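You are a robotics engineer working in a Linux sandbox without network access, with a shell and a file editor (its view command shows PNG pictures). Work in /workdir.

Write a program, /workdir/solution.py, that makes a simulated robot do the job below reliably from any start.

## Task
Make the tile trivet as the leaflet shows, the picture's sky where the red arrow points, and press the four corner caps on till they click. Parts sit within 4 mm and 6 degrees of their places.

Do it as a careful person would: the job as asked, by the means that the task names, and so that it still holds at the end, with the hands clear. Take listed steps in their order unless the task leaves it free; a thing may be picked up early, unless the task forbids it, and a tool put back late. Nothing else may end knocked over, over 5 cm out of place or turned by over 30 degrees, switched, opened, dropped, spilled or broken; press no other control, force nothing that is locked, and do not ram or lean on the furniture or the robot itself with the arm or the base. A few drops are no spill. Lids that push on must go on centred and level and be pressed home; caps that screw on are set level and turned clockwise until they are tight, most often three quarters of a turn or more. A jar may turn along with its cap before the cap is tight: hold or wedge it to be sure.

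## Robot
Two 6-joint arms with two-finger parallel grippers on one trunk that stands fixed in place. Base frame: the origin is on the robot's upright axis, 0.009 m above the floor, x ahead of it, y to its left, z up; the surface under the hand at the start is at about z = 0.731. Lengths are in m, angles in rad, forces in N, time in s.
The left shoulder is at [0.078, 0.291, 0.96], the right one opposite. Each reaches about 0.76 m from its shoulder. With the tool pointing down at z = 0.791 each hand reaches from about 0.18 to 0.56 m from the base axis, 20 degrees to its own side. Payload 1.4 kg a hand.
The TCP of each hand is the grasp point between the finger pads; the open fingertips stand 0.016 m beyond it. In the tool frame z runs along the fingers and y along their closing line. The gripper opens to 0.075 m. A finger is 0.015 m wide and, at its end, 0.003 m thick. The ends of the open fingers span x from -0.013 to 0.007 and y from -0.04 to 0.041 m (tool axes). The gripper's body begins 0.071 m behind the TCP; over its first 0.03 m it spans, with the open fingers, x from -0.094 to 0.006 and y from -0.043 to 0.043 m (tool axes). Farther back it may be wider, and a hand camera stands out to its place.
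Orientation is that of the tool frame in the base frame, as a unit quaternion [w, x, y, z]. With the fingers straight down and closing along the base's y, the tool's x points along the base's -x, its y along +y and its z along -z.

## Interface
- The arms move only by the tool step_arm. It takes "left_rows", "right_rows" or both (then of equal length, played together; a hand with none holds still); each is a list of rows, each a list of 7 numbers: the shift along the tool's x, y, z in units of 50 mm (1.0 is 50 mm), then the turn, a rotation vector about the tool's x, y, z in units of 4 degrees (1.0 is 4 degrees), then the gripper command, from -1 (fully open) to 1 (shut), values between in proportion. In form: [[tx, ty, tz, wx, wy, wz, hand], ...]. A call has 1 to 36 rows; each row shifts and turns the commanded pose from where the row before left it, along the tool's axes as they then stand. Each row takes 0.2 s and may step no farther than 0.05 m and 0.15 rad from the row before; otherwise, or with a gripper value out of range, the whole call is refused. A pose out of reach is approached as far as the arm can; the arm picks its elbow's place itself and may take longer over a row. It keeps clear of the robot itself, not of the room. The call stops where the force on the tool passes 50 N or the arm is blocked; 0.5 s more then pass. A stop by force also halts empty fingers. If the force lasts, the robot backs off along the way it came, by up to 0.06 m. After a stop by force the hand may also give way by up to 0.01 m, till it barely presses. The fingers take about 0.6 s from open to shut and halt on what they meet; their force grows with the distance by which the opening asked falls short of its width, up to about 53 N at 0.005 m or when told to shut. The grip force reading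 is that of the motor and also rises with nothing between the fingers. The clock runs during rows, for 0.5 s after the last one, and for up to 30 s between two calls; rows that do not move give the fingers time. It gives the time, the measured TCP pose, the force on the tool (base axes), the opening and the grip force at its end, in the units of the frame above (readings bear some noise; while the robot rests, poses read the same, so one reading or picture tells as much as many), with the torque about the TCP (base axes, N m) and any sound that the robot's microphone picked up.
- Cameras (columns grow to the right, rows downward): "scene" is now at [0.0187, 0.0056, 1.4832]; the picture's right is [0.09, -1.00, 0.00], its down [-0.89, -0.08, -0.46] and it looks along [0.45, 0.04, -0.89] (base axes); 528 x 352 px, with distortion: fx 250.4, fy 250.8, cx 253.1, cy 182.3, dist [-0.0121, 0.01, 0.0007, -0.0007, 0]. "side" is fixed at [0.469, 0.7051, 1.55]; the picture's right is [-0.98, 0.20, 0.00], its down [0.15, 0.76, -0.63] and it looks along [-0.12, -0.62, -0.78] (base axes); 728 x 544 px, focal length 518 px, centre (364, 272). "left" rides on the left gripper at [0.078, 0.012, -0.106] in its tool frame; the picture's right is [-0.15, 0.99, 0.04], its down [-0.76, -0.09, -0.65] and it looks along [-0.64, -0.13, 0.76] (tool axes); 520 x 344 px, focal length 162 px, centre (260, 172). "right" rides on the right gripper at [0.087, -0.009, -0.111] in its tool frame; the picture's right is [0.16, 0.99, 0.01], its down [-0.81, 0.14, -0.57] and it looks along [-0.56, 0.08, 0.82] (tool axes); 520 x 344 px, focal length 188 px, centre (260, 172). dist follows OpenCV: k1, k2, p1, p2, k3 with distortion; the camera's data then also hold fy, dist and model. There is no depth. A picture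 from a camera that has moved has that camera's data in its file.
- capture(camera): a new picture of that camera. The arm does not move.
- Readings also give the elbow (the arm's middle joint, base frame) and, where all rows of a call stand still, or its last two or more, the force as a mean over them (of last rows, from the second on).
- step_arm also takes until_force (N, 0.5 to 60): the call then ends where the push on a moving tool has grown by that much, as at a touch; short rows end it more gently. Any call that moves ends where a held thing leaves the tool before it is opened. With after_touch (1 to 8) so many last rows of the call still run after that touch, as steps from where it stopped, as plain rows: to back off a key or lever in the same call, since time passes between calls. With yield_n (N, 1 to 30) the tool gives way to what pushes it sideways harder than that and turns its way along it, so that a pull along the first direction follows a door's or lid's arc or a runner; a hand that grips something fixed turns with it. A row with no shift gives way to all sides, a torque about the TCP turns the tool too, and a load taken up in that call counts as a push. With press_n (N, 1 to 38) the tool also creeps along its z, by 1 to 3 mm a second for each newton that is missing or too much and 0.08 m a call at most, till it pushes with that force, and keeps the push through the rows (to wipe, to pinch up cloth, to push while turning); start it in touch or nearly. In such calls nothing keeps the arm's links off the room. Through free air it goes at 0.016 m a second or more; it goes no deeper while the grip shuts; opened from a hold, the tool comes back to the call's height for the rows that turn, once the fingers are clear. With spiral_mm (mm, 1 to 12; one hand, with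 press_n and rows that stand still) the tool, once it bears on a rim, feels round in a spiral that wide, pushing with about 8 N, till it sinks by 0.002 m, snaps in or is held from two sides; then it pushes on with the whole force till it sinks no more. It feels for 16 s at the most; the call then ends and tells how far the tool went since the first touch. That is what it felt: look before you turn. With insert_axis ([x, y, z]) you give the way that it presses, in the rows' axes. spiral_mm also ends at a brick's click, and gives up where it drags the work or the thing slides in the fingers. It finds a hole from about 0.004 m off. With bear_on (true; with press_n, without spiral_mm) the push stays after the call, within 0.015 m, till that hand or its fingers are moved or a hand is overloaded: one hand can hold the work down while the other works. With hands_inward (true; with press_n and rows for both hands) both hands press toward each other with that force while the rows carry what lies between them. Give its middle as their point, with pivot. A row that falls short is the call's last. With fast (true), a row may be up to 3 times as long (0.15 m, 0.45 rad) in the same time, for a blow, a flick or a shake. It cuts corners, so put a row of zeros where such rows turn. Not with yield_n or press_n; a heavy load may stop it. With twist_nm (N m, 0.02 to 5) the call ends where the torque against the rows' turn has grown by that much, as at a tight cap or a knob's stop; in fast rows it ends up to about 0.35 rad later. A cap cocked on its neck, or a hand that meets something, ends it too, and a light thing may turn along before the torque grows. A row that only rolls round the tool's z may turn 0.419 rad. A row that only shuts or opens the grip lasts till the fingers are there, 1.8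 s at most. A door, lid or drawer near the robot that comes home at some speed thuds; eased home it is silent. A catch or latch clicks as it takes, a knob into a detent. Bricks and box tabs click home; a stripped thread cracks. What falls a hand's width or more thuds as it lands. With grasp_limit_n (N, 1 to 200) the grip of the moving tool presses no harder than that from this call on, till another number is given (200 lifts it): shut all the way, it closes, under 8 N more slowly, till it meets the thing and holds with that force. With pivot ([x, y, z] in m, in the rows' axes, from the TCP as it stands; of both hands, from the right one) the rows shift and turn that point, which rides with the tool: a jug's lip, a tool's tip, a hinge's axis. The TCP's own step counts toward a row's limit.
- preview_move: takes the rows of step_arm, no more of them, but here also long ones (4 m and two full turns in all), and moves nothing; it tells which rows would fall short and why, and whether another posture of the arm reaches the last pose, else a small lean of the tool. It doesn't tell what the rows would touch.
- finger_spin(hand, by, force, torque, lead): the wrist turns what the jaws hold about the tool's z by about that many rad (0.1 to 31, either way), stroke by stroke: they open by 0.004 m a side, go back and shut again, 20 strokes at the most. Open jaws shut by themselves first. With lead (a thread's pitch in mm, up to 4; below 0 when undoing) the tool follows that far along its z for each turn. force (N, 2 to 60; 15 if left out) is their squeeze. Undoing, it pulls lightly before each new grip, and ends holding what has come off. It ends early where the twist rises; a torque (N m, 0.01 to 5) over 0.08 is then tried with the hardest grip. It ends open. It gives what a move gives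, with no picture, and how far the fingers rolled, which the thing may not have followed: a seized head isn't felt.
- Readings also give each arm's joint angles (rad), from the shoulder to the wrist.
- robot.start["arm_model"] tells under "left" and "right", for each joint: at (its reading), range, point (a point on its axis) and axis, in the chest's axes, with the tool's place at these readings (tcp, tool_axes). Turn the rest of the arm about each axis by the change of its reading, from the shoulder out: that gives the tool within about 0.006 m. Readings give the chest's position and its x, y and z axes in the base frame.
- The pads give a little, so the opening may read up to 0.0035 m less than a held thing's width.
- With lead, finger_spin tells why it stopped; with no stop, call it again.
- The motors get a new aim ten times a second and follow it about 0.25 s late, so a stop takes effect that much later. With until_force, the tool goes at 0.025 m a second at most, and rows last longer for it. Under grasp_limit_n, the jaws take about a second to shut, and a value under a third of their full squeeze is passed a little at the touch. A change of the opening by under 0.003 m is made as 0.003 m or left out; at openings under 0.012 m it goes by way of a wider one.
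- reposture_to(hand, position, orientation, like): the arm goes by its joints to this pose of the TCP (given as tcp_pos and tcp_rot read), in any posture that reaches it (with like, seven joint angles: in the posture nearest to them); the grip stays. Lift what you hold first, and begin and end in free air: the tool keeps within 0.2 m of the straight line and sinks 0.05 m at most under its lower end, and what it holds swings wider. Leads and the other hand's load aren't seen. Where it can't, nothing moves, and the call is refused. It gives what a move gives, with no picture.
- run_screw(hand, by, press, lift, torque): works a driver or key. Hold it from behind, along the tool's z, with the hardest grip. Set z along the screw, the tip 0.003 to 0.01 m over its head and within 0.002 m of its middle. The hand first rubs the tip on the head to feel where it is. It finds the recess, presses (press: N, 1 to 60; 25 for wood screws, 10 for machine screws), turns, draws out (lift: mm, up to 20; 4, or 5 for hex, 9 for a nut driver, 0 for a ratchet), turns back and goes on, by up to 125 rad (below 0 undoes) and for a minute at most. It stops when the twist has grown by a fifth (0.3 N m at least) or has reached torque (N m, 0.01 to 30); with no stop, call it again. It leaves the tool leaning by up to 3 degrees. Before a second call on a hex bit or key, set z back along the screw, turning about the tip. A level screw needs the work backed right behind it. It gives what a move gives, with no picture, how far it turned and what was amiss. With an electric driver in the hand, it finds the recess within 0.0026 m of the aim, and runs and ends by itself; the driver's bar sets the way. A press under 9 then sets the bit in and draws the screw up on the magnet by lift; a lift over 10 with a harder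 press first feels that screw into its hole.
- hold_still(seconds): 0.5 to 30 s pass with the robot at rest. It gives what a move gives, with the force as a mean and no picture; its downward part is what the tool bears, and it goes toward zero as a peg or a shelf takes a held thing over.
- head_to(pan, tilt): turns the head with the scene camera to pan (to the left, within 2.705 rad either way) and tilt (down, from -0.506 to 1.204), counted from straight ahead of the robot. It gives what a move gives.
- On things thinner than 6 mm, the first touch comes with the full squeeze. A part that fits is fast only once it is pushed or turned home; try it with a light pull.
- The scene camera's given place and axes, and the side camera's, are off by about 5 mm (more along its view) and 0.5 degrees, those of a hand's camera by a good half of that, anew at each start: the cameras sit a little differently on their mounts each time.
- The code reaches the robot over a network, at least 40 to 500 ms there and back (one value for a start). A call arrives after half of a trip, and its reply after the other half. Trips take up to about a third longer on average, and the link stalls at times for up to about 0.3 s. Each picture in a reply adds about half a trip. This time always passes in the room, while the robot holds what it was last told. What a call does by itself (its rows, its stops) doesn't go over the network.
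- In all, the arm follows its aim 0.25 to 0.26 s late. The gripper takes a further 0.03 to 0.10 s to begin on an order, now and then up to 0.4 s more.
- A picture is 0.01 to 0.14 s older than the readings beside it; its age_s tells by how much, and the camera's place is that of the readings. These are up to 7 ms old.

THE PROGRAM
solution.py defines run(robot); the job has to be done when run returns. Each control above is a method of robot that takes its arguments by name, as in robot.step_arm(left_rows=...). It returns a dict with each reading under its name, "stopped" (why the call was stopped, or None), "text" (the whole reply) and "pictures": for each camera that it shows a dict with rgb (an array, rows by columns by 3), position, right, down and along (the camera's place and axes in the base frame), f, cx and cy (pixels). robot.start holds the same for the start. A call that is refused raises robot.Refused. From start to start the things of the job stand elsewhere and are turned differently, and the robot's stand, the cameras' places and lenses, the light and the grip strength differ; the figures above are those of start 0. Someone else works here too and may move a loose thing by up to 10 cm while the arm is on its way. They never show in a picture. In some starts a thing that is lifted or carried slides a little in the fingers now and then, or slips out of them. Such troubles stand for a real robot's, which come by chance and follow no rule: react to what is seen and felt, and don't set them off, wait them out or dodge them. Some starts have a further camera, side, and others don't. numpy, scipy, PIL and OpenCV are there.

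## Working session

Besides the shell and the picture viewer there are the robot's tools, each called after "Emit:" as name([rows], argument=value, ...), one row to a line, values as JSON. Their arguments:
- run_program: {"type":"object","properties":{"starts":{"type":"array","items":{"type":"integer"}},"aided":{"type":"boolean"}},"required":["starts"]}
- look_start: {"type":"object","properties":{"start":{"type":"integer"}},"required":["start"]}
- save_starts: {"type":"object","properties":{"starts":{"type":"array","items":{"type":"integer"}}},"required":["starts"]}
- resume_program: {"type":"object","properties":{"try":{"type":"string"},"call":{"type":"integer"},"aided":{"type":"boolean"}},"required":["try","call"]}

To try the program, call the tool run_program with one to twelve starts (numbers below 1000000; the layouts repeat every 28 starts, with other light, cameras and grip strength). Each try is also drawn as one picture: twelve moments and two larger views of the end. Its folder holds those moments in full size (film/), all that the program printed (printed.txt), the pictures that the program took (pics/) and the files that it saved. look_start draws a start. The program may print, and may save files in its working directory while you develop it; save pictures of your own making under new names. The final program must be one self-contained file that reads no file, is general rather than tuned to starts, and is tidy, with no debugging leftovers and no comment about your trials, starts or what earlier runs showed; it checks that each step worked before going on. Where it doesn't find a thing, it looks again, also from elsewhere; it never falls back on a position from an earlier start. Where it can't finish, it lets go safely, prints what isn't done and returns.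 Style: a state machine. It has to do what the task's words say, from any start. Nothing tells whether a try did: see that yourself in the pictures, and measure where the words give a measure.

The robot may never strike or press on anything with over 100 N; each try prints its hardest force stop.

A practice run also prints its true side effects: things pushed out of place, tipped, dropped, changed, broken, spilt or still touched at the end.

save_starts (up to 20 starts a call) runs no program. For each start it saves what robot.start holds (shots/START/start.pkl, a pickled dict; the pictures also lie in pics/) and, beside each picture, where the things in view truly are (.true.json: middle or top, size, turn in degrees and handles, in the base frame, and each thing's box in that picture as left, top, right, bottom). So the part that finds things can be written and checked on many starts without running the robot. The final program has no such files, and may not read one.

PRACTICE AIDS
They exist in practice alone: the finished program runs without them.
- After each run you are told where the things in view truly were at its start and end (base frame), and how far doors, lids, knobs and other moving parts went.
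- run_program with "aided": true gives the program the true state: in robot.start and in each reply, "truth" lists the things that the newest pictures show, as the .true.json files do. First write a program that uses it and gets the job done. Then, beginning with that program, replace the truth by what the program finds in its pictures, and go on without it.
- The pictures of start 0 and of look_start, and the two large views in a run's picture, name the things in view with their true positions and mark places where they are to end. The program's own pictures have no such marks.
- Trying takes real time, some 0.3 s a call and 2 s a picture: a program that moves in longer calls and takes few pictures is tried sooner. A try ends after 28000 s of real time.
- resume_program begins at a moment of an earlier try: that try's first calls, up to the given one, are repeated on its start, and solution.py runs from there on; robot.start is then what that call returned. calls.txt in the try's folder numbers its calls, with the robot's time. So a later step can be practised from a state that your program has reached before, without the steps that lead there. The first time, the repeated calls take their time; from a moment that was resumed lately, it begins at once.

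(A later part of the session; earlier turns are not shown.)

```bash
cd /workdir && cat src/80_job.py src/90_run.py
```

```text
# ---------------------------------------------------------------- the job

MOST_SETBACKS, MOST_MOVES, MOST_INSPECTIONS = 12, 50, 4  # for one step of the leaflet


def lookouts(arm, board):
    """Poses well above the table from which the arm's camera sees the board, the best first."""
    random = np.random.default_rng(1)
    x, y, z, turn, tilt, roll = random.uniform([-0.2, -0.2, 0.07, -2.6, -0.3, -0.45],
                                               [0.06, 0.2, 0.18, 2.6, 0.7, 0.45], (8000, 6)).T
    poses = hand_at(shift(*origin(board)) @ level(x, y, z, turn), tilt, roll)
    poses = poses[arm.reaches(poses, 0.1)]
    hand = carried(poses, hand_points(0))
    poses = poses[(hand[..., 0].min(1) > 0.22) & (hand[..., 0].max(1) < board[0, 3] + 0.12)
                  & (hand[..., 2].min(1) > board[2, 3] + 0.06)]
    marks = carried(board, np.c_[tuple(combinations(np.linspace(-0.1, 0.1, 7), np.linspace(-0.08, 0.08, 5), 0))])
    arm.grip(0)
    shown = arm.look().shows(carried(arm.pose @ inverse(poses), marks)).mean(1)
    sight = origin(poses @ arm.mount) - origin(board)
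    good = (shown > 0.8) & (length(sight) < 0.33) & (sight[:, 2] > 0.6 * length(sight))
    if not good.any():
        raise Setback("the board is too far away to look at")
    return poses[good][(length(sight) + length(sight[:, :2]) - 10 * shown)[good].argsort()]


def varied(arm, poses, count):
    """So many of the poses, with postures as different as can be."""
    joints = arm.joints_for(poses) * [3, 2, 1.5, 1.5, 2, 0.8]
    chosen = [length(joints - joints.mean(0)).argmin()]
    while len(chosen) < count:
        chosen.append(length(joints[:, None] - joints[chosen]).min(1).argmax())
    return poses[sorted(chosen, key=lambda index: joints[index, 5])]


class Job(Builder):
    """The state machine. Each state is a method that returns the next one, or None at the end."""

    def __init__(self, robot):
        super().__init__(robot)
        self.steps, self.done = leaflet(MM), []
        self.move, self.ungauged = None, list(self.arms)
        self.setbacks = self.moves = self.unseen = self.inspections_due = 0

    def run(self, state):
        while state:
            try:
                state = state()
            except (Setback, self.robot.Refused) as trouble:
                print("Setback:", trouble)
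                self.setbacks += 1
                state = self.recover if self.setbacks < MOST_SETBACKS else self.give_up

    def measure_up(self):
        """Finds the board, and from views of it the kit's scale and the arms' errors."""
        scene = self.overview([0.0, 0.0, 0.4, -0.4][self.setbacks % 4])
        face = TABLE_HEIGHT + BOARD_HEIGHT * MM
        eye, seen = origin(scene.pose), find_board(scene, board_shape(1), face)
        scale = (eye[2] - face) / (eye[2] - seen[2, 3])
        board = rough = level(*eye + scale * (origin(seen) - eye), heading(seen))
        looks = []
        for arm in self.arms:
            for pose in varied(arm, lookouts(arm, board), 12 + self.setbacks):
                self.call(arm, pose)
                view = arm.look()
                looks.append((arm, arm.joints, arm.mount, view))
        scene = self.overview(self.pan)
        if length(between(seen, find_board(scene, board_shape(1), face))[[0, 1, 5]] * [1, 1, 0.1]) > 3 * MM:
            raise Setback("the board was moved")
        for least in 1, 3, 8:  # each round makes the board easier to find in the next
            board, factor = calibrate(sightings_in(looks, board_shape(scale), board, least), rough)
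        table = Table(self.arms, scale * factor, board)
        self.scene_error = (inverse(scene.pose) @ board
                            @ inverse(find_board(scene, table.board.shape, face)) @ scene.pose)
        table.find_surface(self.overview())
        self.table, self.steps, self.setbacks = table, leaflet(table.unit), 0
        return self.survey

    def survey(self):
        """Brings the knowledge of the table up to date."""
        if not self.steps:
            return self.finish
        table, view = self.table, self.overview()
        table.review(view, undisturbed=not self.setbacks)
        table.discover([view], GOOD_LIKENESS)
        self.unseen = min(self.unseen, len(table.missing()))
        return self.plan if self.wanted() and len(table.missing()) == self.unseen else self.look_around

    def look_around(self):
        """Searches for missing parts from elsewhere: with the head turned, then with the hands."""
        table = self.table
        views = [self.overview(pan) for pan in (0.55, -0.55, 0.0)][::-1]
        table.discover(views, GOOD_LIKENESS)
        if table.missing():
            views.append(self.view_board())
            if table.missing()[-1].name == "cap" and table.missing()[-1].maybe_fallen:
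                table.spot_on_board(views[-1], table.missing()[-1])
        if table.missing():
            for arm in self.arms:
                arm.opening, outward = 0, np.sign(SHOULDERS[arm.side][1])
                for y in 0.58, 0.36, 0.12:
                    self.call(arm, hand_at(level(0.32, y * outward, table.height + 0.13, 1.2 * outward)))
                    views.append(arm.look())
            table.discover(views, FAIR_LIKENESS)
        self.unseen = len(table.missing())
        return self.plan

    def plan(self):
        """Chooses the next move: first room and reach for the board, then the leaflet's step."""
        table = self.table
        self.moves += 1
        if self.moves > MOST_MOVES:
            return self.give_up
        if self.ungauged:
            return self.feel_board
        board, reserved = table.board.pose, False
        in_the_way = ([part for part in table.loose() if not table.on_table(part)]
                      or table.lying_in(table.area([table.board], -6 * MM)))
        if not in_the_way and step_costs(table, self.steps, board[None]).max() > AWKWARD_SLOT:
            self.move, swept = best_tow(table, self.steps)
            if self.move.cost < 0:
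                board, reserved, in_the_way = self.move.goal, swept, table.lying_in(swept)
                if not in_the_way:
                    return self.move_board
        parts = in_the_way or self.wanted()
        if not parts:
            raise Setback(f"no {self.steps[0][0]} in sight")
        if not in_the_way and self.inspections_due and table.built("tile") and self.steps[0][0] != "cap":
            return self.inspect
        options, slots = [], dict(self.steps[::-1])
        for part in parts:
            if part.shape is not part.upright and table.on_table(part):
                options.append((best_roll(table, part), self.right_rail))
            elif not in_the_way:
                options.append((best_build(table, part, slots[part.name]), self.build))
            if min((move.cost for move, _ in options), default=np.inf) > DETOUR_COST:
                options.append((best_detour(table, part, slots[part.name], board, reserved), self.move_over))
        if all(hard_to_grasp(table, part) for part in parts):
            options += [(best_drag(table, part), self.draw_in) for part in parts]
        self.move, state = min(options, key=lambda option: option[0].cost)
        if self.move.cost > HOPELESS:
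            self.table.doubt(self.move.part)
            raise Setback(f"cannot get at the {self.move.part.name}")
        suspect_cap = self.move.part.name == "cap" and self.move.part.maybe_fallen
        return self.right_cap if state == self.build and suspect_cap else state

    def feel_board(self):
        if self.setbacks < 3:
            self.gauge(self.ungauged[-1])
        self.ungauged.pop()
        return self.survey

    def move_board(self):
        self.tow(self.move)
        self.table.board.pose = self.move.goal
        return self.survey

    def draw_in(self):
        self.suspect_fall()
        self.drag(self.move)
        return self.survey

    def move_over(self):
        self.pick(self.move)
        self.put_down(self.move.goal)
        return self.survey

    def right_rail(self):
        self.move_over()
        self.move.part.shape = self.move.part.upright
        return self.survey

    def right_cap(self):
        """Sees how a cap lies and turns it toward upright; short of room, moves it elsewhere first."""
        table, part = self.table, self.move.part
        top = self.cap_top(part)
        if top[2] > 0.5 or not top.any() and self.moves > MOST_MOVES / 5:
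            part.maybe_fallen = False
            return self.build
        self.move = best_turn(table, part, top)
        if self.move.cost > AWKWARD_GRASP:
            self.move = best_detour(table, part, self.steps[0][1], table.board.pose,
                                    table.area([table.board, part], 0.07) | (MAP_X < 0.28) | (MAP_X > 0.5), top)
        return self.move_over

    def build(self):
        """Does the leaflet's next step."""
        _, arm, part, _, goal = self.move
        board = self.table.board
        slot = inverse(board.pose) @ goal
        self.pick(self.move)
        self.travel(arm, raised(goal @ inverse(arm.hold), 0.036))
        self.inspections_due = MOST_INSPECTIONS
        {"rail": self.fit_rail, "tile": self.lay_tile, "cap": self.press_cap}[part.shape.kind](part, slot)
        self.done.append((self.steps.pop(0), part, board.shape))
        part.slot, board.shape = slot, board.shape.joined(part.shape, slot)
        self.setbacks = self.moves = 0
        self.table.vain_tries.clear()
        if part.shape.kind != "tile" or len(self.table.built("tile")) % 4:
            self.inspections_due = 0  # only after a setback or a full row
        return self.survey

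    def inspect(self):
        """Looks over the laid tiles; one that has shifted is pushed back, one that is gone laid anew."""
        self.inspections_due -= 1
        board, (gone, shifted) = self.table.board, self.faults()
        in_front = [part for part in self.table.built("tile")[-4:] if part in shifted]
        if gone:
            while gone[0].slot is not None:
                step, part, board.shape = self.done.pop()
                part.slot = None
                self.steps.insert(0, step)
        elif in_front:
            self.true_up(in_front[0], in_front[0].slot)
        else:
            self.inspections_due = 0
        return self.survey

    def recover(self):
        """Gets the working hand empty and clear of the work."""
        arm, table = self.arm, self.table
        if table is None:
            return self.measure_up
        table.vain_tries.append(arm.pose)
        self.suspect_fall()
        if arm.holds():
            self.rise(0.03)
            places, cramped = resting_places(table, arm.load)
            hands = places @ inverse(arm.hold)
            cost = (effort(table, table.relief(arm.load), arm, hands, arm.width + JAW_ROOM) + cramped
                    + mistrust(table, hands) + 5 * length(origin(places) - origin(arm.pose)))
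            self.put_down(places[cost.argmin()])
        elif arm.pose[2, 3] < table.height + 0.12:
            self.let_go()
        arm.load = arm.hold = None
        return self.survey

    def finish(self):
        """Takes a last look at the trivet and clears the hands."""
        self.overview()
        for part in self.faults()[0]:
            print("Not done: the", part.name, "is out of its place")
        self.overview()

    def give_up(self):
        print("Not done:", ", ".join(name for name, _ in self.steps))
        for leave in self.recover, self.overview:
            try:
                leave()
            except (Setback, self.robot.Refused) as trouble:
                print("While clearing the hands:", trouble)

    def suspect_fall(self):
        """A part that is dragged or dropped may fall over, and like parts cannot be told apart."""
        for part in self.table.parts:
            part.maybe_fallen |= self.move is not None and part.name == self.move.part.name

    def wanted(self):
        """The loose parts that would do for the next step."""
        return [part for part in self.table.loose() if part.name == self.steps[0][0]]

    def view_board(self):
        """A picture of the whole board from the nearer hand."""
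        board = self.table.board.pose
        arm = min(self.arms, key=lambda arm: length(origin(board) - SHOULDERS[arm.side]))
        self.park(arm)
        self.call(arm, lookouts(arm, board)[0])
        return arm.look()

    def faults(self):
        """The laid tiles that are gone, and those that have shifted."""
        view = self.view_board()
        board, gone, shifted = self.sight_board(view), [], []
        for part in self.table.built("tile"):
            (x, y, turn), score = self.misplacement(view, board, part, part.slot)
            if score < 0.3:
                gone.append(part)
            elif np.hypot(x, y) > 4 * MM or abs(turn) > 6.5 * DEG:
                shifted.append(part)
        return gone, shifted
def run(robot):
    job = Job(robot)
    job.run(job.measure_up)
```

```bash
cd /workdir && cat src/30_vision.py; sed -n 35,140p src/10_geometry.py
```

```text
# ---------------------------------------------------------------- vision

PLATFORM = MM * np.array(box(174, 455, 775, 855))  # the robot's own, which overhangs the table
# How far a pose may lie from its guess (x, y, z, roll, pitch, yaw).
ON_TABLE = np.array([5 * MM, 5 * MM, 1 * MM, 0.2 * DEG, 0.2 * DEG, 4 * DEG])
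IN_HAND = np.array([3 * MM, 1 * MM, 0.7 * MM, 0.2 * DEG, 1 * DEG, 0.5 * DEG])
BRASS_TONES = np.array([[1.68, 0.44, 1.0], [1.56, 0.52, 0.75]])  # shining and dull
OUTLINE_ONLY = np.array([1, 1, 0.06, 0.5, 0.1, 0.02])  # a cap's outline tells little but x and y


def tones(rgb):
    """Brightness and two colour contrasts, in which exposure and colour cast are offsets."""
    mix = np.array([[0.2, 1.0, 0.5], [0.2, -1.0, 0.5], [0.2, 0.0, -1.0]], np.float32)
    return np.log(np.asarray(rgb, np.float32) + 25) @ mix


def shaded(eye, points, boxes):
    """Which points have one of the boxes between them and the eye."""
    steps = (boxes - points[:, None, None]) / (eye - points + 1e-12)[:, None, None]
    enter, leave = steps.min(2).max(-1), steps.max(2).min(-1)
    return ((enter < leave) & (leave > 0) & (enter < 1)).any(1)


class View:
    """A picture without lens distortion, and the pose of its camera."""

    def __init__(self, picture, pose):
        self.pose = pose
        self.focal = picture["f"]
        self.centre = np.array([picture["cx"], picture["cy"]]) - 0.5
        self.rgb = np.asarray(picture["rgb"], np.float32)
        if picture.get("dist") is not None:
            plain = np.array([[self.focal, 0, self.centre[0]], [0, self.focal, self.centre[1]],
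                              [0, 0, 1]])
            lens = plain.copy()
            lens[1, 1] = picture["fy"]
            maps = cv2.initUndistortRectifyMap(lens, np.asarray(picture["dist"]), None, plain,
                                               self.rgb.shape[1::-1], cv2.CV_32FC1)
            self.rgb = cv2.remap(self.rgb, *maps, cv2.INTER_CUBIC).clip(0, 255)
        self.clear = np.pad(np.ones(np.subtract(self.rgb.shape[:2], 6), np.uint8), 3)
        self.blank(np.c_[tuple(combinations(*np.linspace(*PLATFORM, 25).T))])

    def pixels(self, points):
        local = carried(inverse(self.pose), points)
        return local[..., :2] / np.maximum(local[..., 2:], 1e-3) * self.focal + self.centre

    def at_height(self, point, height):
        """Where the line of sight to a point passes a height."""
        sight = point - origin(self.pose)
        return point + sight * (height - point[2]) / sight[2]

    def blank(self, points):
        """Leaves out what lies behind the hull of these points."""
        ahead = points[carried(inverse(self.pose), points)[:, 2] > 0.01]
        if len(ahead):
            cv2.fillConvexPoly(self.clear, cv2.convexHull(np.int32(self.pixels(ahead).round())), 0)

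    def without(self, shape, pose):
        """The same view with a thing left out."""
        view = copy.copy(self)
        view.clear = self.clear.copy()
        for corners in grown(shape.boxes, MM):
            view.blank(carried(pose, np.c_[tuple(combinations(*corners.T))]))
        return view

    def shows(self, points):
        spots = self.pixels(points).astype(np.float32)
        seen = cv2.remap(self.clear, spots.reshape(-1, spots.shape[-2], 2), None, cv2.INTER_NEAREST)
        return seen.reshape(spots.shape[:-1]) > 0

    def colours(self, spots):
        return cv2.remap(self.rgb, spots.astype(np.float32), None, cv2.INTER_LINEAR,
                         borderMode=cv2.BORDER_REPLICATE)

    def from_above(self, plane, xs, ys):
        """The picture laid onto a plane (columns along its x), and which cells it covers."""
        points = carried(plane, np.dstack(np.meshgrid(xs, ys, 0.0)))
        return self.colours(self.pixels(points)), self.shows(points)

    def likeness(self, shape, pose, reach, turns, cell):
        """How well the shape's top matches on a grid of places round a pose, at its best turn.

        Returns the places, their scores (1 is perfect) and their turns, in the pose's frame.
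        """
        half = int(shape.radius / cell) + 1
        xs, ys = (cell * np.arange(-n, n + 1) for n in half + np.int32(np.ones(2) * reach / cell))
        rgb, seen = self.from_above(pose @ shift(z=shape.face), xs, ys)
        picture = tones(cv2.GaussianBlur(rgb, (0, 0), 0.6))
        seen = np.float32(seen)[..., None]
        picture *= seen

        def total(layers, kernel):
            return cv2.filter2D(layers, -1, kernel)[half:-half, half:-half]

        scores = []
        for turn in turns:
            pattern, weight = shape.pattern(turn, cell, half)
            weighted = pattern * weight[..., None]
            power = (weighted * pattern).sum(2)
            sums = total(np.dstack([picture, (picture ** 2).sum(2), seen]), weight)
            mine, area = sums[..., :3], sums[..., 4] + 1e-3
            its = np.dstack([total(seen, layer) for layer in cv2.split(weighted)])
            common = cv2.matchTemplate(picture, weighted, cv2.TM_CCORR) - (mine * its).sum(2) / area
            my_energy = sums[..., 3] - (mine ** 2).sum(2) / area
            its_energy = total(seen, power) - (its ** 2).sum(2) / area
            scores.append(2 * common / (my_energy + 0.7 * its_energy + 0.3 * power.sum()))
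        places = np.dstack(np.meshgrid(xs[half:-half], ys[half:-half], 0.0))
        return (places.reshape(-1, 3), np.max(scores, 0).ravel(),
                np.asarray(turns)[np.argmax(scores, 0)].ravel())

    def search(self, shape, pose, reach, turns, cell):
        """The best match near a pose, and its score."""
        places, scores, turns = self.likeness(shape, pose, reach, turns, cell)
        best = scores.argmax()
        return pose @ level(*places[best], turns[best]), scores[best]

    def wood_on(self, shape, pose):
        """The same view with all on the board that is not wood painted like the table."""
        rgb, seen = self.from_above(pose @ shift(z=shape.face), *shape.grid())
        if not seen.any():
            return self
        view, gain = copy.copy(self), np.median(shape.look[seen] / (rgb[seen] + 1), 0)
        on_board = self.without(shape, pose).clear < self.clear
        other = length(tones(self.rgb * gain) - tones(WOOD)) > 0.3
        view.rgb = np.where((on_board & other)[..., None], np.float32(TABLE) / gain, self.rgb)
        return view

    def brass_on(self, shape, guess, own_brass):
        """Points on the board, and how much more each looks like a cap than like the board."""
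        pose, _ = self.measure(shape, guess)
        points = np.dstack(np.meshgrid(*shape.grid(), shape.face)).reshape(-1, 3)
        rgb, seen = self.from_above(pose @ shift(z=shape.face), *shape.grid())
        seen &= ~shaded(origin(inverse(pose) @ self.pose), points, grown(own_brass, 3 * MM)).reshape(seen.shape)
        rgb *= np.median(shape.look[seen] / (rgb[seen] + 1), 0)
        picture, expected = (np.minimum(tones(cv2.GaussianBlur(image, (0, 0), 1.2)), [9, 9, 1.1]) * [0.6, 2, 1]
                             for image in (rgb, shape.look))
        unexpected = np.min([length(picture - np.roll(expected, slip, (0, 1)))
                             for slip in zip(*combinations([-2, 0, 2], [-2, 0, 2]))], 0)
        unlike_brass = length(picture[:, :, None] - BRASS_TONES).min(2)
        scores = cv2.GaussianBlur(np.tanh(8 * (unexpected - unlike_brass)) * seen, (0, 0), 4.5)
        return carried(pose, points), scores.ravel()

    def coverage(self, bodies):
        """How well the outline of each set of points covers the brass thing near it, at best."""
        spots = self.pixels(bodies)
        size = int(np.ptp(spots, axis=1).max()) + 8
        window = tones(cv2.getRectSubPix(self.rgb, (2 * size, 2 * size), spots.mean((0, 1))))
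        window -= np.median(window, (0, 1))
        brass = np.tanh(10 * (window[..., 2] - 0.3 * np.minimum(window[..., 0], 0) - 0.3))
        fits = []
        for outline_ in spots - spots.mean(1, keepdims=True) + size / 2:
            mask = np.zeros((size, size), np.float32)
            cv2.fillConvexPoly(mask, cv2.convexHull(np.int32(16 * outline_)), 1, shift=4)
            fits.append(cv2.matchTemplate(brass, mask, cv2.TM_CCORR).max())
        return np.array(fits) / max(brass[brass > 0].sum(), 0.2 * size ** 2)

    def visible_edges(self, shape, pose, others=()):
        """The edge samples in sight; others are (shape, pose) pairs that may hide some."""
        edges = shape.edges_from(origin(inverse(pose) @ self.pose))
        points = carried(pose, edges[:, :3])
        visible = self.shows(points)
        for other, place in others:
            visible &= ~shaded(origin(inverse(place) @ self.pose),
                               carried(inverse(place), points), grown(other.boxes, 1.5 * MM))
        return edges[visible]

    def project(self, pose, edges):
        """The pixel of each edge sample and the direction across the edge there."""
        spots = self.pixels(carried(pose, edges[:, :3]))
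        along = self.pixels(carried(pose, edges[:, :3] + 1e-4 * edges[:, 3:6])) - spots
        return spots, along[..., ::-1] * [1, -1] / length(along)[..., None]

    def choose(self, shape, poses):
        """Of poses close together, the one whose edges lie on the strongest contrasts."""
        edges = self.visible_edges(shape, poses[len(poses) // 2])
        if not len(edges):
            return poses[len(poses) // 2]
        spots, normals = self.project(poses, edges)
        one, other = (np.sqrt(self.colours(spots + side * normals) + 25) for side in (-1, 1))
        return poses[np.tanh(length(one - other) / 2).sum(1).argmax()]

    def trace(self, pose, edges, radius):
        """Looks across each edge sample for the edge; gives pixels, normals and what was found."""
        spots, normals = self.project(pose, edges)
        offsets = np.arange(-radius - 3, radius + 3.1, 0.5)
        profile = np.sqrt(self.colours(spots[:, None] + offsets[:, None] * normals[:, None]) + 25)
        step = length(ndimage.gaussian_filter1d(profile, 1.4, 1, order=1))
        line = 3 * ndimage.gaussian_filter1d(profile.mean(2), 1.4, 1, order=2, truncate=6)
        strength, offsets = np.where(edges[:, 6:] > 0, line, step)[:, 5:-5], offsets[6:-6]
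        before, here, after = strength[:, :-2], strength[:, 1:-1], strength[:, 2:]
        peaks = (here > before) & (here >= after) & (here > 0.08)
        merit = peaks * np.sqrt(np.abs(here)) * np.exp(-(offsets / radius) ** 2)
        pick = np.arange(len(edges)), merit.argmax(1)
        bend = np.minimum(before - 2 * here + after, -1e-9)
        found = offsets[pick[1]] + (0.25 * (before - after) / bend)[pick].clip(-0.25, 0.25)
        return spots + found[:, None] * normals, normals, peaks[pick]

    def fit(self, shape, guess, spread, others=(), radii=(2, 1.5)):
        """Moves the shape's edges onto the picture's, keeping near the guess by its spread.

        Returns the pose and the share of the visible edges that agree with it.
        """
        pose, stiffness = guess, np.asarray(spread) ** -2.0
        for radius in radii:
            edges = self.visible_edges(shape, pose, others)
            if len(edges) < 6:
                return guess, 0.0
            spots, normals, found = self.trace(pose, edges, radius)
            for _ in range(5):
                relative = inverse(self.pose) @ pose
                local = carried(relative, edges[:, :3])
                miss = ((spots - self.pixels(carried(pose, edges[:, :3]))) * normals).sum(1)
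                slope = np.c_[normals, -(normals * local[:, :2]).sum(1) / local[:, 2]]
                slope = self.focal / local[:, 2:] * slope @ relative[:3, :3]
                slope = np.c_[slope, np.cross(edges[:, :3], slope)]
                weighted = slope.T * found / (1 + (4 * miss / radius) ** 2) / 0.5
                pose = pose @ from_twist(np.linalg.solve(
                    weighted @ slope + np.diag(stiffness),
                    weighted @ miss - stiffness * between(guess, pose)))
        return pose, np.sum(found & (np.abs(miss) < 0.7)) / max(len(edges), 0.12 * len(shape.edges))

    def measure(self, shape, guess, others=(), spread=ON_TABLE):
        """The pose of a thing that lies within some millimetres of the guess, and how well it fits."""
        along, across = {"board": (9, 9), "rail": (9, 3), "tile": (3, 3), "cap": (12, 12)}[shape.kind]
        x, y, turn = combinations(*(MM * np.arange(-n, n + 1, 1 if n < 9 else 1.5) for n in (along, across)),
                                  np.arange(-2, 3) * 1.2 * MM / max(shape.size[0], 0.05))
        return self.fit(shape, self.choose(shape, guess @ level(x, y, 0, turn)),
                        spread * (OUTLINE_ONLY if shape.kind == "cap" else 1), others,
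                        (3, 2, 2) if shape.kind == "board" else (2, 1.5))


def camera_pose(picture):
    pose = shift(*picture["position"])
    axes = np.column_stack([picture["right"], picture["down"], picture["along"]])
    pose[:3, :3] = Rotation.from_matrix(axes).as_matrix()
    return pose
def heading(pose):
    return np.arctan2(pose[..., 1, 0], pose[..., 0, 0])


def flat(pose, height):
    """The pose made level and brought to a height."""
    return level(pose[..., 0, 3], pose[..., 1, 3], height, heading(pose))


def length(vector):
    return np.linalg.norm(vector, axis=-1)


def carried(pose, points):
    """Points (n x 3) given in the pose's frame, in the frame that the pose is given in."""
    return points @ np.swapaxes(pose[..., :3, :3], -1, -2) + pose[..., None, :3, 3]


def from_twist(twist):
    """The pose for a shift and a rotation vector."""
    pose = shift(*twist[:3])
    pose[:3, :3] = Rotation.from_rotvec(twist[3:]).as_matrix()
    return pose


def between(start, end):
    """The shift and rotation vector that lead from start to end, in the axes of start."""
    step = inverse(start) @ end
    return np.concatenate([origin(step), Rotation.from_matrix(step[..., :3, :3]).as_rotvec()], -1)


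def straight(start, end):
    """Poses along the straight line from start to end."""
    whole = between(start, end)
    return np.array([start @ from_twist(share * whole) for share in np.linspace(0.1, 1, 10)])


def combinations(*choices):
    """One flat array for each list of choices; together they run through all combinations."""
    return [grid.ravel() for grid in np.meshgrid(*choices, indexing="ij")]


# ---------------------------------------------------------------- kinematics

SHOULDERS = {"left": np.array([0.06, 0.3, 0.96]), "right": np.array([0.06, -0.3, 0.96])}
CRANK, UPPER_ARM, FOREARM, WRIST_LINK, ELBOW_BEND = 0.02, 0.264, 0.2522, 0.074, 0.2402
WRIST = shift(-0.044, 0, -0.1663)
DOWN = spin(Y, np.pi)
JOINTS_LOW = np.array([-2.5, -1.5, 0.42, -1.5, -1.5, -2.02])
JOINTS_HIGH = np.array([2.5, 2.0, 3.0, 1.5, 1.5, 2.02])
BACKLASH = 0.12 * DEG
# Likely size of an arm's errors: joint offsets, sag, the camera's mount and the arm's own mount.
OFFSETS, SAG, CAMERA_MOUNT, ARM_MOUNT = slice(0, 6), slice(6, 10), slice(10, 16), slice(16, 22)
ERROR_SPREAD = np.repeat([0.02, 0.05, 0.03, 0.1, 0.003, 0.005, 0.005, 0.02, 0.001],
                         [3, 3, 2, 2, 3, 3, 3, 2, 1])


def forward(side, joints):
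    """The tool's pose at these joint angles."""
    q = np.moveaxis(joints, -1, 0)
    return (shift(*SHOULDERS[side]) @ spin(Z, q[0]) @ shift(CRANK)
            @ spin(Y, q[1]) @ shift(z=UPPER_ARM)
            @ spin(Y, q[2] - ELBOW_BEND) @ shift(z=FOREARM)
            @ spin(Y, q[3] + ELBOW_BEND) @ shift(z=WRIST_LINK)
            @ DOWN @ spin(X, q[4]) @ spin(Z, q[5]) @ DOWN @ inverse(WRIST))


def backward(side, pose, straightest=ELBOW_BEND):
    """The joint angles for a tool pose; out of reach, the tool falls short at the same height."""
    x, y, z = np.moveaxis(origin(pose @ WRIST) - SHOULDERS[side], -1, 0)
    swing = np.arctan2(y, x)
    hand = spin(Z, -swing) @ pose @ DOWN
    pitch = np.arctan2(hand[..., 0, 2], hand[..., 2, 2])
    out = np.hypot(x, y) - CRANK + WRIST_LINK * np.sin(pitch)
    up = z + WRIST_LINK * np.cos(pitch)
    cosine = (out ** 2 + up ** 2 - UPPER_ARM ** 2 - FOREARM ** 2) / (2 * UPPER_ARM * FOREARM)
    excess = np.maximum(cosine - np.cos(straightest - ELBOW_BEND), 0)
    out = np.sqrt(np.maximum(out ** 2 - 2 * UPPER_ARM * FOREARM * excess, 0))
    elbow = np.arccos(np.clip(cosine - excess, -1, 1))
    lift = np.arctan2(out, up) - np.arctan2(FOREARM * np.sin(elbow),
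                                            UPPER_ARM + FOREARM * np.cos(elbow))
    return np.stack([swing, lift, elbow + ELBOW_BEND, pitch + np.pi - lift - elbow - ELBOW_BEND,
                     -np.arcsin(hand[..., 1, 2]),
                     np.arctan2(hand[..., 1, 0], hand[..., 1, 1])], -1)


def joint_errors(joints, errors):
    """True minus read joint angles: a fixed offset each, and sag under the arm's weight."""
    q = np.moveaxis(joints, -1, 0)
    wrist = 0.12 * np.sin(q[1] + q[2] + q[3]) * np.cos(q[4])
    elbow = wrist + 0.5 * np.sin(q[1] + q[2] - ELBOW_BEND)
    shoulder = elbow + 0.9 * np.sin(q[1])
    sag = np.zeros_like(joints)
    sag[..., 1:5] = np.stack([shoulder, elbow, wrist, 0.12 * np.sin(q[4])], -1) * errors[SAG]
    return errors[OFFSETS] + sag


def arm_mount(side, errors):
    return shift(*SHOULDERS[side]) @ from_twist(errors[ARM_MOUNT]) @ shift(*-SHOULDERS[side])


def true_pose(side, joints, errors):
    return arm_mount(side, errors) @ forward(side, joints + joint_errors(joints, errors))
```

```bash
cd /workdir && cat src/60_plan.py
```

```text
# ---------------------------------------------------------------- planning

HOVER = 0.045
JAW_ROOM = 0.009
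LAST_PUSH = 0.013
WRIST_RADIUS = 0.08
EASY_BEND = 0.85  # of the elbow
COMPASS = np.arange(0, 360, 15) * DEG
CARRY_TILTS = np.array([-30, -15, 0, 10, 20, 30, 38, 45]) * DEG
BUILD_TILTS = np.array([-10, 0, 5, 10, 15, 20, 25, 30]) * DEG
# Costs rank the ways to do a thing: about 0 is easy, 10 is risky.
DETOUR_COST, AWKWARD_SLOT, AWKWARD_GRASP, HOPELESS = 4.0, 3.0, 9.0, 100.0
Move = collections.namedtuple("Move", "cost arm part grasp goal")


def cheapest(moves):
    return min(moves, key=lambda move: move.cost)


def hand_points(opening):
    """Points on the gripper, its camera and that camera's line of sight, in the tool's frame."""
    finger = MM * np.array([[7, 0, 16], [-7, 0, 16], [7, 3, 16], [0, 3, 16], [-7, 3, 16], [-17, 3, 6],
                            [-32, 4, -9], [-55, 15, -32], [-72, 22, -51], [-90, 30, -71], [-94, 0, -71],
                            [7, 12, -9], [7, 30, -52]])
    body = MM * np.array([[6, 46, -75], [0, 46, -105], [-94, 46, -105], [-80, 30, -170],
                          [-10, 35, -170], [85, 25, -92], [103, 25, -105], [45, 10, -125], [16, 2, -8]])
    half = np.r_[finger + [0, opening / 2, 0], body]
    return np.r_[half, half * [1, -1, 1]]


def opening_for(shape):
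    return 2 * shape.size[1] + JAW_ROOM


def grasps_for(shape, building):
    """Tool poses in the part's frame, and what each costs.

    For building, tiles are held at their upper and lower edges, and rails so that the
    hand camera sees one of their holes.
    """
    sides, offsets = np.array([0, 180]), np.zeros(1)
    if shape.kind == "cap":
        sides = np.arange(0, 360, 20)
    elif shape.kind == "tile":
        sides, offsets = (sides, [0.004]) if building else (np.arange(0, 360, 90), [-0.008, 0.004, 0.016])
    else:
        offsets = [shape.size[0] - 0.076] if building else np.linspace(-0.7, 0.7, 7) * shape.size[0]
    side, offset, tilt = combinations(sides * DEG, offsets, BUILD_TILTS if building else CARRY_TILTS)
    corner = 7 * MM * np.sin(tilt)
    spots = spin(Z, side) @ shift(corner - offset, 0, 2 * MM + np.abs(corner))
    cost = (tilt / (0.25 if building else 0.5)) ** 2 + 2 * (offset / shape.size[0]) ** 2
    return hand_at(spots, tilt), cost


def effort(table, relief, arm, poses, opening, bend=EASY_BEND):
    """What it costs to have the hand at these poses: infinite out of reach, high among things."""
    cost = np.full(poses.shape[:-2], np.inf)
    able = arm.reaches(poses)
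    able[able] = arm.reaches(raised(poses[able], HOVER))
    points = carried(poses[able], hand_points(opening))
    intrusion = np.maximum(relief[map_cells(points)] + table.height - points[..., 2], 0).max(-1, initial=0)
    elbow = arm.joints_for(poses[able])[:, 2]
    cost[able] = (np.minimum((intrusion / 0.0025) ** 2, 4000 * intrusion)
                  + 8 * np.maximum(bend - elbow, 0) + 3 * np.maximum(elbow - 2.5, 0))
    return cost


def mistrust(table, poses):
    """An added cost for hand poses like those that were tried in vain."""
    return sum(6 * (length((origin(poses) - origin(vain))[..., :2]) < 0.022)
               * (np.abs(poses[..., :3, 1] @ vain[:3, 1]) > 0.9) for vain in table.vain_tries)


def leaning_effort(table, relief, arm, poses, opening):
    """The effort for a hand that leans so far that its wrist, too, needs room."""
    wrists = origin(poses @ WRIST)[..., None, :] + np.array(circle(WRIST_RADIUS, 0))[:, :3]
    return (effort(table, relief, arm, poses, opening) + mistrust(table, poses)
            + 200 * table.walls[map_cells(wrists)].max(-1))


def grasp_costs(table, arm, part, poses, building):
    """The cost of each grasp for the part lying at each of the poses."""
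    grasps, cost = grasps_for(part.shape, building)
    hands = poses[:, None] @ grasps
    relief = table.relief(part)
    if part.shape.kind == "cap":  # caps drag badly, so a tight grasp is the lesser evil
        relief = np.max([np.minimum(relief, 7 * MM), table.heights(part, CELL), table.fixtures], 0)
    return cost + mistrust(table, hands) + effort(table, relief, arm, hands, opening_for(part.shape))


def easiest_grasp(table, part, poses):
    return np.min([grasp_costs(table, arm, part, poses, False).min(1) for arm in table.arms], 0)


def hard_to_grasp(table, part):
    limit = AWKWARD_GRASP if table.on_table(part) else AWKWARD_SLOT
    return easiest_grasp(table, part, part.pose[None])[0] > limit


def pressing_cost(arm, poses):
    """A hard press puts the aim far beyond the hand, and even that has to keep off the robot."""
    cost, able = np.zeros(poses.shape[:-2]), arm.reaches(poses)
    joints = arm.joints_for(poses[able])
    joints += windup_for(arm.side, joints, 0.85 * HARDEST_PRESS)
    nearest = carried(forward(arm.side, joints), hand_points(0))[..., 0].min(-1)
    beyond = np.maximum(joints - JOINTS_HIGH, JOINTS_LOW - joints).max(-1)
    cost[able] = 400 * np.maximum(PLATFORM[1, 0] - nearest, 0) + 40 * np.maximum(beyond, 0)
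    return cost


def entry(shape, slot):
    """Where a tile is set down: short of its slot or, as the last one of a row, below that row."""
    width = 2 * shape.size[0]
    return slot @ (shift(-4 * MM, -width - 8 * MM) if slot[0, 3] > width else shift(4 * MM, -LAST_PUSH))


def slot_costs(table, arm, shape, slots, boards):
    """The cost of each grasp at each slot, for each pose of the board, which has to stay in sight.

    A stretched arm is the least exact, so each setback at the slot asks for more bend in the elbow.
    """
    grasps, boards = grasps_for(shape, True)[0], boards[:, None, None]
    hands = slots[:, None] @ grasps
    setbacks = sum(length(origin(vain - table.board.pose @ slots[0])) < 0.08 for vain in table.vain_tries)
    bend = EASY_BEND + 0.2 * min(setbacks, 3)
    cost = effort(table, table.fixtures, arm, boards @ hands, opening_for(shape), bend)
    if shape.kind == "tile":
        entering = boards @ entry(shape, slots[0]) @ grasps
        cost = np.maximum(cost, effort(table, table.fixtures, arm, entering, opening_for(shape), bend))
    elif shape.kind == "cap":
        cost += pressing_cost(arm, boards @ hands)
    return cost + 80 * np.maximum(length(origin(hands @ arm.mount)[..., :2]) - 0.16, 0)


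def best_of(part, arm, cost, goals, grasps):
    goal, grasp = np.unravel_index(cost.argmin(), cost.shape)
    return Move(cost.min(), arm, part, grasps[grasp], goals[goal])


def best_build(table, part, slots):
    """The cheapest way to bring the part straight to its slot."""
    board = table.board.pose
    return cheapest(best_of(part, arm, grasp_costs(table, arm, part, part.pose[None], True)
                            + slot_costs(table, arm, part.shape, slots, board[None])[0],
                            board @ slots, grasps_for(part.shape, True)[0]) for arm in table.arms)


def resting_places(table, part, reserved=False):
    """Free poses on the table for the part, and what each costs for being cramped."""
    others = [other for other in [table.board] + table.loose() if other is not part]
    room = depth_inside(table.top & ~(table.area(others, 0) | reserved) & (MAP_X > 0.2))
    turns = {"cap": [0, 90, 180, 270], "tile": np.arange(0, 360, 30), "rail": np.arange(0, 360, 15)}
    x, y, turn = combinations(np.arange(0.24, 0.58, 0.02), np.arange(-0.66, 0.6, 0.02), turns[part.shape.kind])
    poses = level(x, y, table.height, turn * DEG)
    clearance = room[map_cells(carried(poses, part.shape.underside))].min(1)
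    free = np.flatnonzero(clearance >= min(0.012, clearance.max()))
    chosen = np.random.default_rng(0).permutation(free)[:1500]
    return poses[chosen], 100 * np.maximum(0.028 - clearance[chosen], 0)


def best_detour(table, part, slots, board, reserved=False, top=UP):
    """The cheapest move to a place on the table from which the part can be built in.

    The top of a part that lies on its side is turned toward the robot.
    """
    places, cramped = resting_places(table, part, reserved)
    onward = np.min([(grasp_costs(table, arm, part, places, True)
                      + slot_costs(table, arm, part.shape, slots, board[None])[0].min(0)).min(1)
                     for arm in table.arms], 0)
    # Failing that, a place between the arms lets the other one take over.
    onward = np.minimum(onward, 10 + 30 * length(origin(places)[:, :2] - [0.33, 0]))
    later = (DETOUR_COST + cramped + onward + 2 * length(origin(places) - origin(part.pose))
             + 6 * (places @ inverse(part.pose))[:, 0, :3] @ top)
    grasps, counted_twice = grasps_for(part.shape, False)
    return cheapest(best_of(part, arm, grasp_costs(table, arm, part, part.pose[None], False) - counted_twice
                            + grasp_costs(table, arm, part, places, False) + later[:, None],
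                            places, grasps) for arm in table.arms)


def low_views(table, part):
    """An arm and two of its poses that see a cap from low down and square to each other, if any do."""
    hands = hand_at(level(*origin(part.pose), COMPASS) @ shift(0.075, 0, 0.015), 50 * DEG)
    costs = np.array([leaning_effort(table, table.relief(), arm, raised(hands, -8 * MM), 0) for arm in table.arms])
    costs = costs[..., None] + costs[:, None] + 10 * np.cos(COMPASS[:, None] - COMPASS) ** 2
    which, *pair = np.unravel_index(costs.argmin(), costs.shape)
    return table.arms[which], hands[pair] if costs.min() < AWKWARD_GRASP else []


def best_turn(table, part, top):
    """The cheapest way to give a fallen cap a quarter turn that brings its top up."""
    grasps, cost = grasps_for(part.shape, False)
    leaning = -(part.pose @ grasps)[:, :3, 2]
    suits = (leaning[:, 2] < np.cos(40 * DEG)) & ((leaning @ top > 0.69) | (top[2] < -0.5))
    middle = shift(z=0.85 * part.shape.size[0])
    places, cramped = resting_places(table, part)
    moves = []
    for arm in table.arms:
        first = np.where(suits, grasp_costs(table, arm, part, part.pose[None], False)[0] - cost, np.inf)
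        grasp = grasps[first.argmin()]
        axis = np.cross(UP, grasp[:3, 2])
        goals = places @ middle @ from_twist(np.r_[0, 0, 0, 85 * DEG * axis / length(axis)]) @ inverse(middle)
        later = (effort(table, table.relief(part), arm, raised(goals @ grasp, 5 * MM), opening_for(part.shape))
                 + 3 * cramped + 10 * length(origin(places) - origin(part.pose)))
        moves.append(Move(first.min() + later.min(), arm, part, grasp, goals[later.argmin()]))
    return cheapest(moves)


def best_roll(table, part):
    """The cheapest way to take a rail that lies on its side and lean it over so that it falls upright."""
    grasps = raised(grasps_for(part.shape, True)[0], 8 * MM)
    places, cramped = resting_places(table, part)
    goals = places @ spin(X, 55 * DEG) @ shift(0, part.shape.size[1])
    hands = goals[:, None] @ grasps
    later = (cramped + 2 * length(origin(places) - origin(part.pose)))[:, None]
    return cheapest(best_of(part, arm, grasp_costs(table, arm, part, part.pose[None], True) + later
                            + leaning_effort(table, table.relief(part), arm, hands, part.shape.thinnest),
                            goals, grasps) for arm in table.arms)


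def touches_for(part, outward):
    """Tool poses with a shut fingertip on the part's top, the way each leans, and what it costs.

    A cap is too small for that: the fingertip goes over it and hooks behind it.
    """
    size, hooked = part.shape.size, part.shape.kind == "cap"
    spots, twists = ([0], [-90, 90]) if hooked else ([-1, 0, 1], [-90, 0, 90])
    x, y, swing, lean, twist = combinations(spots, spots, outward + np.arange(0, 360, 20) * DEG,
                                            np.array([5, 25, 42, 50, 57]) * DEG, np.array(twists) * DEG)
    inner = np.clip(size - 0.01, 0, 0.06)
    spots = level(*carried(part.pose, np.c_[x * inner[0], y * inner[1], 0 * x + size[2]]).T, swing)
    if hooked:
        spots = spots @ shift(size[0] + 2 * MM + 6 * MM * np.tan(lean), 0, -7 * MM)
    heel = shift(7 * MM * np.cos(twist), -3 * MM * np.sin(twist))
    return hand_at(spots, lean) @ spin(Z, twist) @ heel, swing, (lean / 0.5) ** 2 + np.abs(x) + np.abs(y)


def best_drag(table, part):
    """The best way to drag a part with a fingertip, to where it is easier to grasp."""
    bearing, way = np.meshgrid(heading(table.board.pose) + np.arange(0, 360, 18) * DEG,
                               np.arange(0.025, 0.11, 0.02), indexing="ij")
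    moved = shift(way * np.cos(bearing), way * np.sin(bearing)) @ part.pose
    heights, cells = table.heights(part, 0.01), map_cells(carried(moved, part.shape.underside))
    climb = np.maximum(heights[cells] - heights[map_cells(carried(part.pose, part.shape.underside))], 0)
    floor = heights[map_cells(origin(moved))]
    crossing = (3000 * (climb + 0.02 * ~table.top[cells]).mean(2).cumsum(1) + 10 * way
                + 1000 * np.abs(heights[cells] - floor[..., None]).mean(2)
                + len(table.vain_tries) * np.random.default_rng(len(table.vain_tries)).random((len(way), 1)))
    moved, goals = moved.reshape(-1, 4, 4), flat(moved, table.height + floor).reshape(-1, 4, 4)
    later = np.minimum(easiest_grasp(table, part, goals), 20 + 60 * length(origin(goals)[:, :2] - [0.35, 0]))
    relief, moves = table.relief(part), []
    for arm in table.arms:
        away = origin(part.pose) - SHOULDERS[arm.side]
        hands, swing, cost = touches_for(part, np.arctan2(away[1], away[0]))
        cost += effort(table, relief, arm, hands, 0) + mistrust(table, hands)
        best = cost.argsort()[:60]
        touches = inverse(part.pose) @ hands[best]
        cost = cost[best] + effort(table, relief, arm, moved[:, None] @ touches, 0)
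        if part.shape.kind == "cap":
            cost += 40 * (1 + np.cos(bearing.reshape(-1, 1) - swing[best]))
        moves.append(best_of(part, arm, cost + (later + crossing.ravel())[:, None], goals, touches))
    return cheapest(moves)


def step_costs(table, steps, boards):
    """What each of the steps costs at best, for each pose of the board."""
    shapes = {part.name: part.shape for part in table.parts}
    return np.array([np.min([(slot_costs(table, arm, shapes[name], slots[:1], boards)[:, 0]
                              + grasps_for(shapes[name], True)[1]).min(1) for arm in table.arms], 0)
                     for name, slots in steps])


def awkwardness(table, steps, boards):
    work = step_costs(table, steps, boards).clip(0, 10)
    return 0.5 * work.sum(0) + 5 * np.maximum(work - AWKWARD_SLOT / 2, 0).sum(0)


def best_tow(table, steps):
    """The best way to pull the board by a peg into easier reach, and the area that it sweeps.

    Its cost is negative if the tow is worth while.
    """
    board = table.board
    present = awkwardness(table, steps, board.pose[None])
    side, tilt = combinations(np.arange(0, 360, 30) * DEG, np.array([0, 20]) * DEG)
    bearing = np.arange(0, 360, 20) * DEG
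    pull = 0.02 * np.c_[np.cos(bearing), np.sin(bearing), 0 * bearing]
    crowd = np.array([carried(part.pose, part.shape.underside) for part in table.loose()])
    tows = []
    for peg in [origin(slots[0]) for name, slots in steps if name == "cap"]:
        stages = [board.pose]
        for _ in range(7):  # the board swings into line behind the peg
            hitch = origin(stages[-1] @ shift(*peg))
            turn = np.cross(hitch - origin(stages[-1]), pull)[:, 2] / (2 * peg @ peg)
            stages.append(level(*(hitch + pull).T, heading(stages[-1]) + turn) @ shift(*-peg))
        stages = np.array(stages[1:])
        near = np.abs(carried(inverse(stages)[:, :, None], crowd)) < board.shape.size + [4 * MM, 4 * MM, 1]
        crossed = np.logical_or.accumulate(near.all(4).any(3)).sum(2).ravel()
        goals = stages.reshape(-1, 4, 4)
        overhang = (~table.top[map_cells(carried(goals, board.shape.underside))]).sum(1)
        later = (awkwardness(table, steps, goals) - present + DETOUR_COST + 2.5 * crossed
                 + 3 * overhang + 15 * length(origin(goals) - origin(board.pose)))
        grasps = hand_at(shift(*peg) @ spin(Z, side) @ shift(3 * MM * tilt, 0, 1.5 * MM + 7 * MM * tilt), tilt)
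        for arm in table.arms:
            cost = effort(table, table.fixtures, arm, np.r_[[board.pose], goals][:, None] @ grasps, 0.02)
            cost = cost[0] + cost[1:] + 4 * tilt + later[:, None]
            far, direction = np.unravel_index(cost.min(1).argmin(), stages.shape[:2])
            tows.append((best_of(board, arm, cost, goals, grasps), stages[:far + 1, direction]))
    tow, stages = min(tows, key=lambda option: option[0].cost)
    return tow, table.area([board], 4 * MM, stages @ inverse(board.pose))


def leaflet(unit):
    """The steps in their order: the part's name and the poses on the board that it may take."""
    def slots(x, y, z, turns):
        return level(x * unit, y * unit, z * unit, np.array(turns) * DEG)

    side, top = PEGS[1]
    packed = TILE_WIDTH * np.array([0.5, 1.5, 2.5])  # the tiles get pushed against the rails
    xs, ys = np.r_[packed - FIELD[0], FIELD[0] - packed[0]], FIELD[1] - packed
    return ([("short rail", slots(x, 0, 0, [90, 270])) for x in (-side, side)]
            + [("long rail", slots(0, top, 0, [0, 180]))]
            + [(f"tile {column + 1} of row {row + 1}", slots(x, y, 0, [0]))
               for row, y in enumerate(ys) for column, x in enumerate(xs)]
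            + [("long rail", slots(0, -top, 0, [0, 180]))]
            + [("cap", slots(*peg, RAIL_HEIGHT, np.arange(0, 360, 20))) for peg in PEGS])
```

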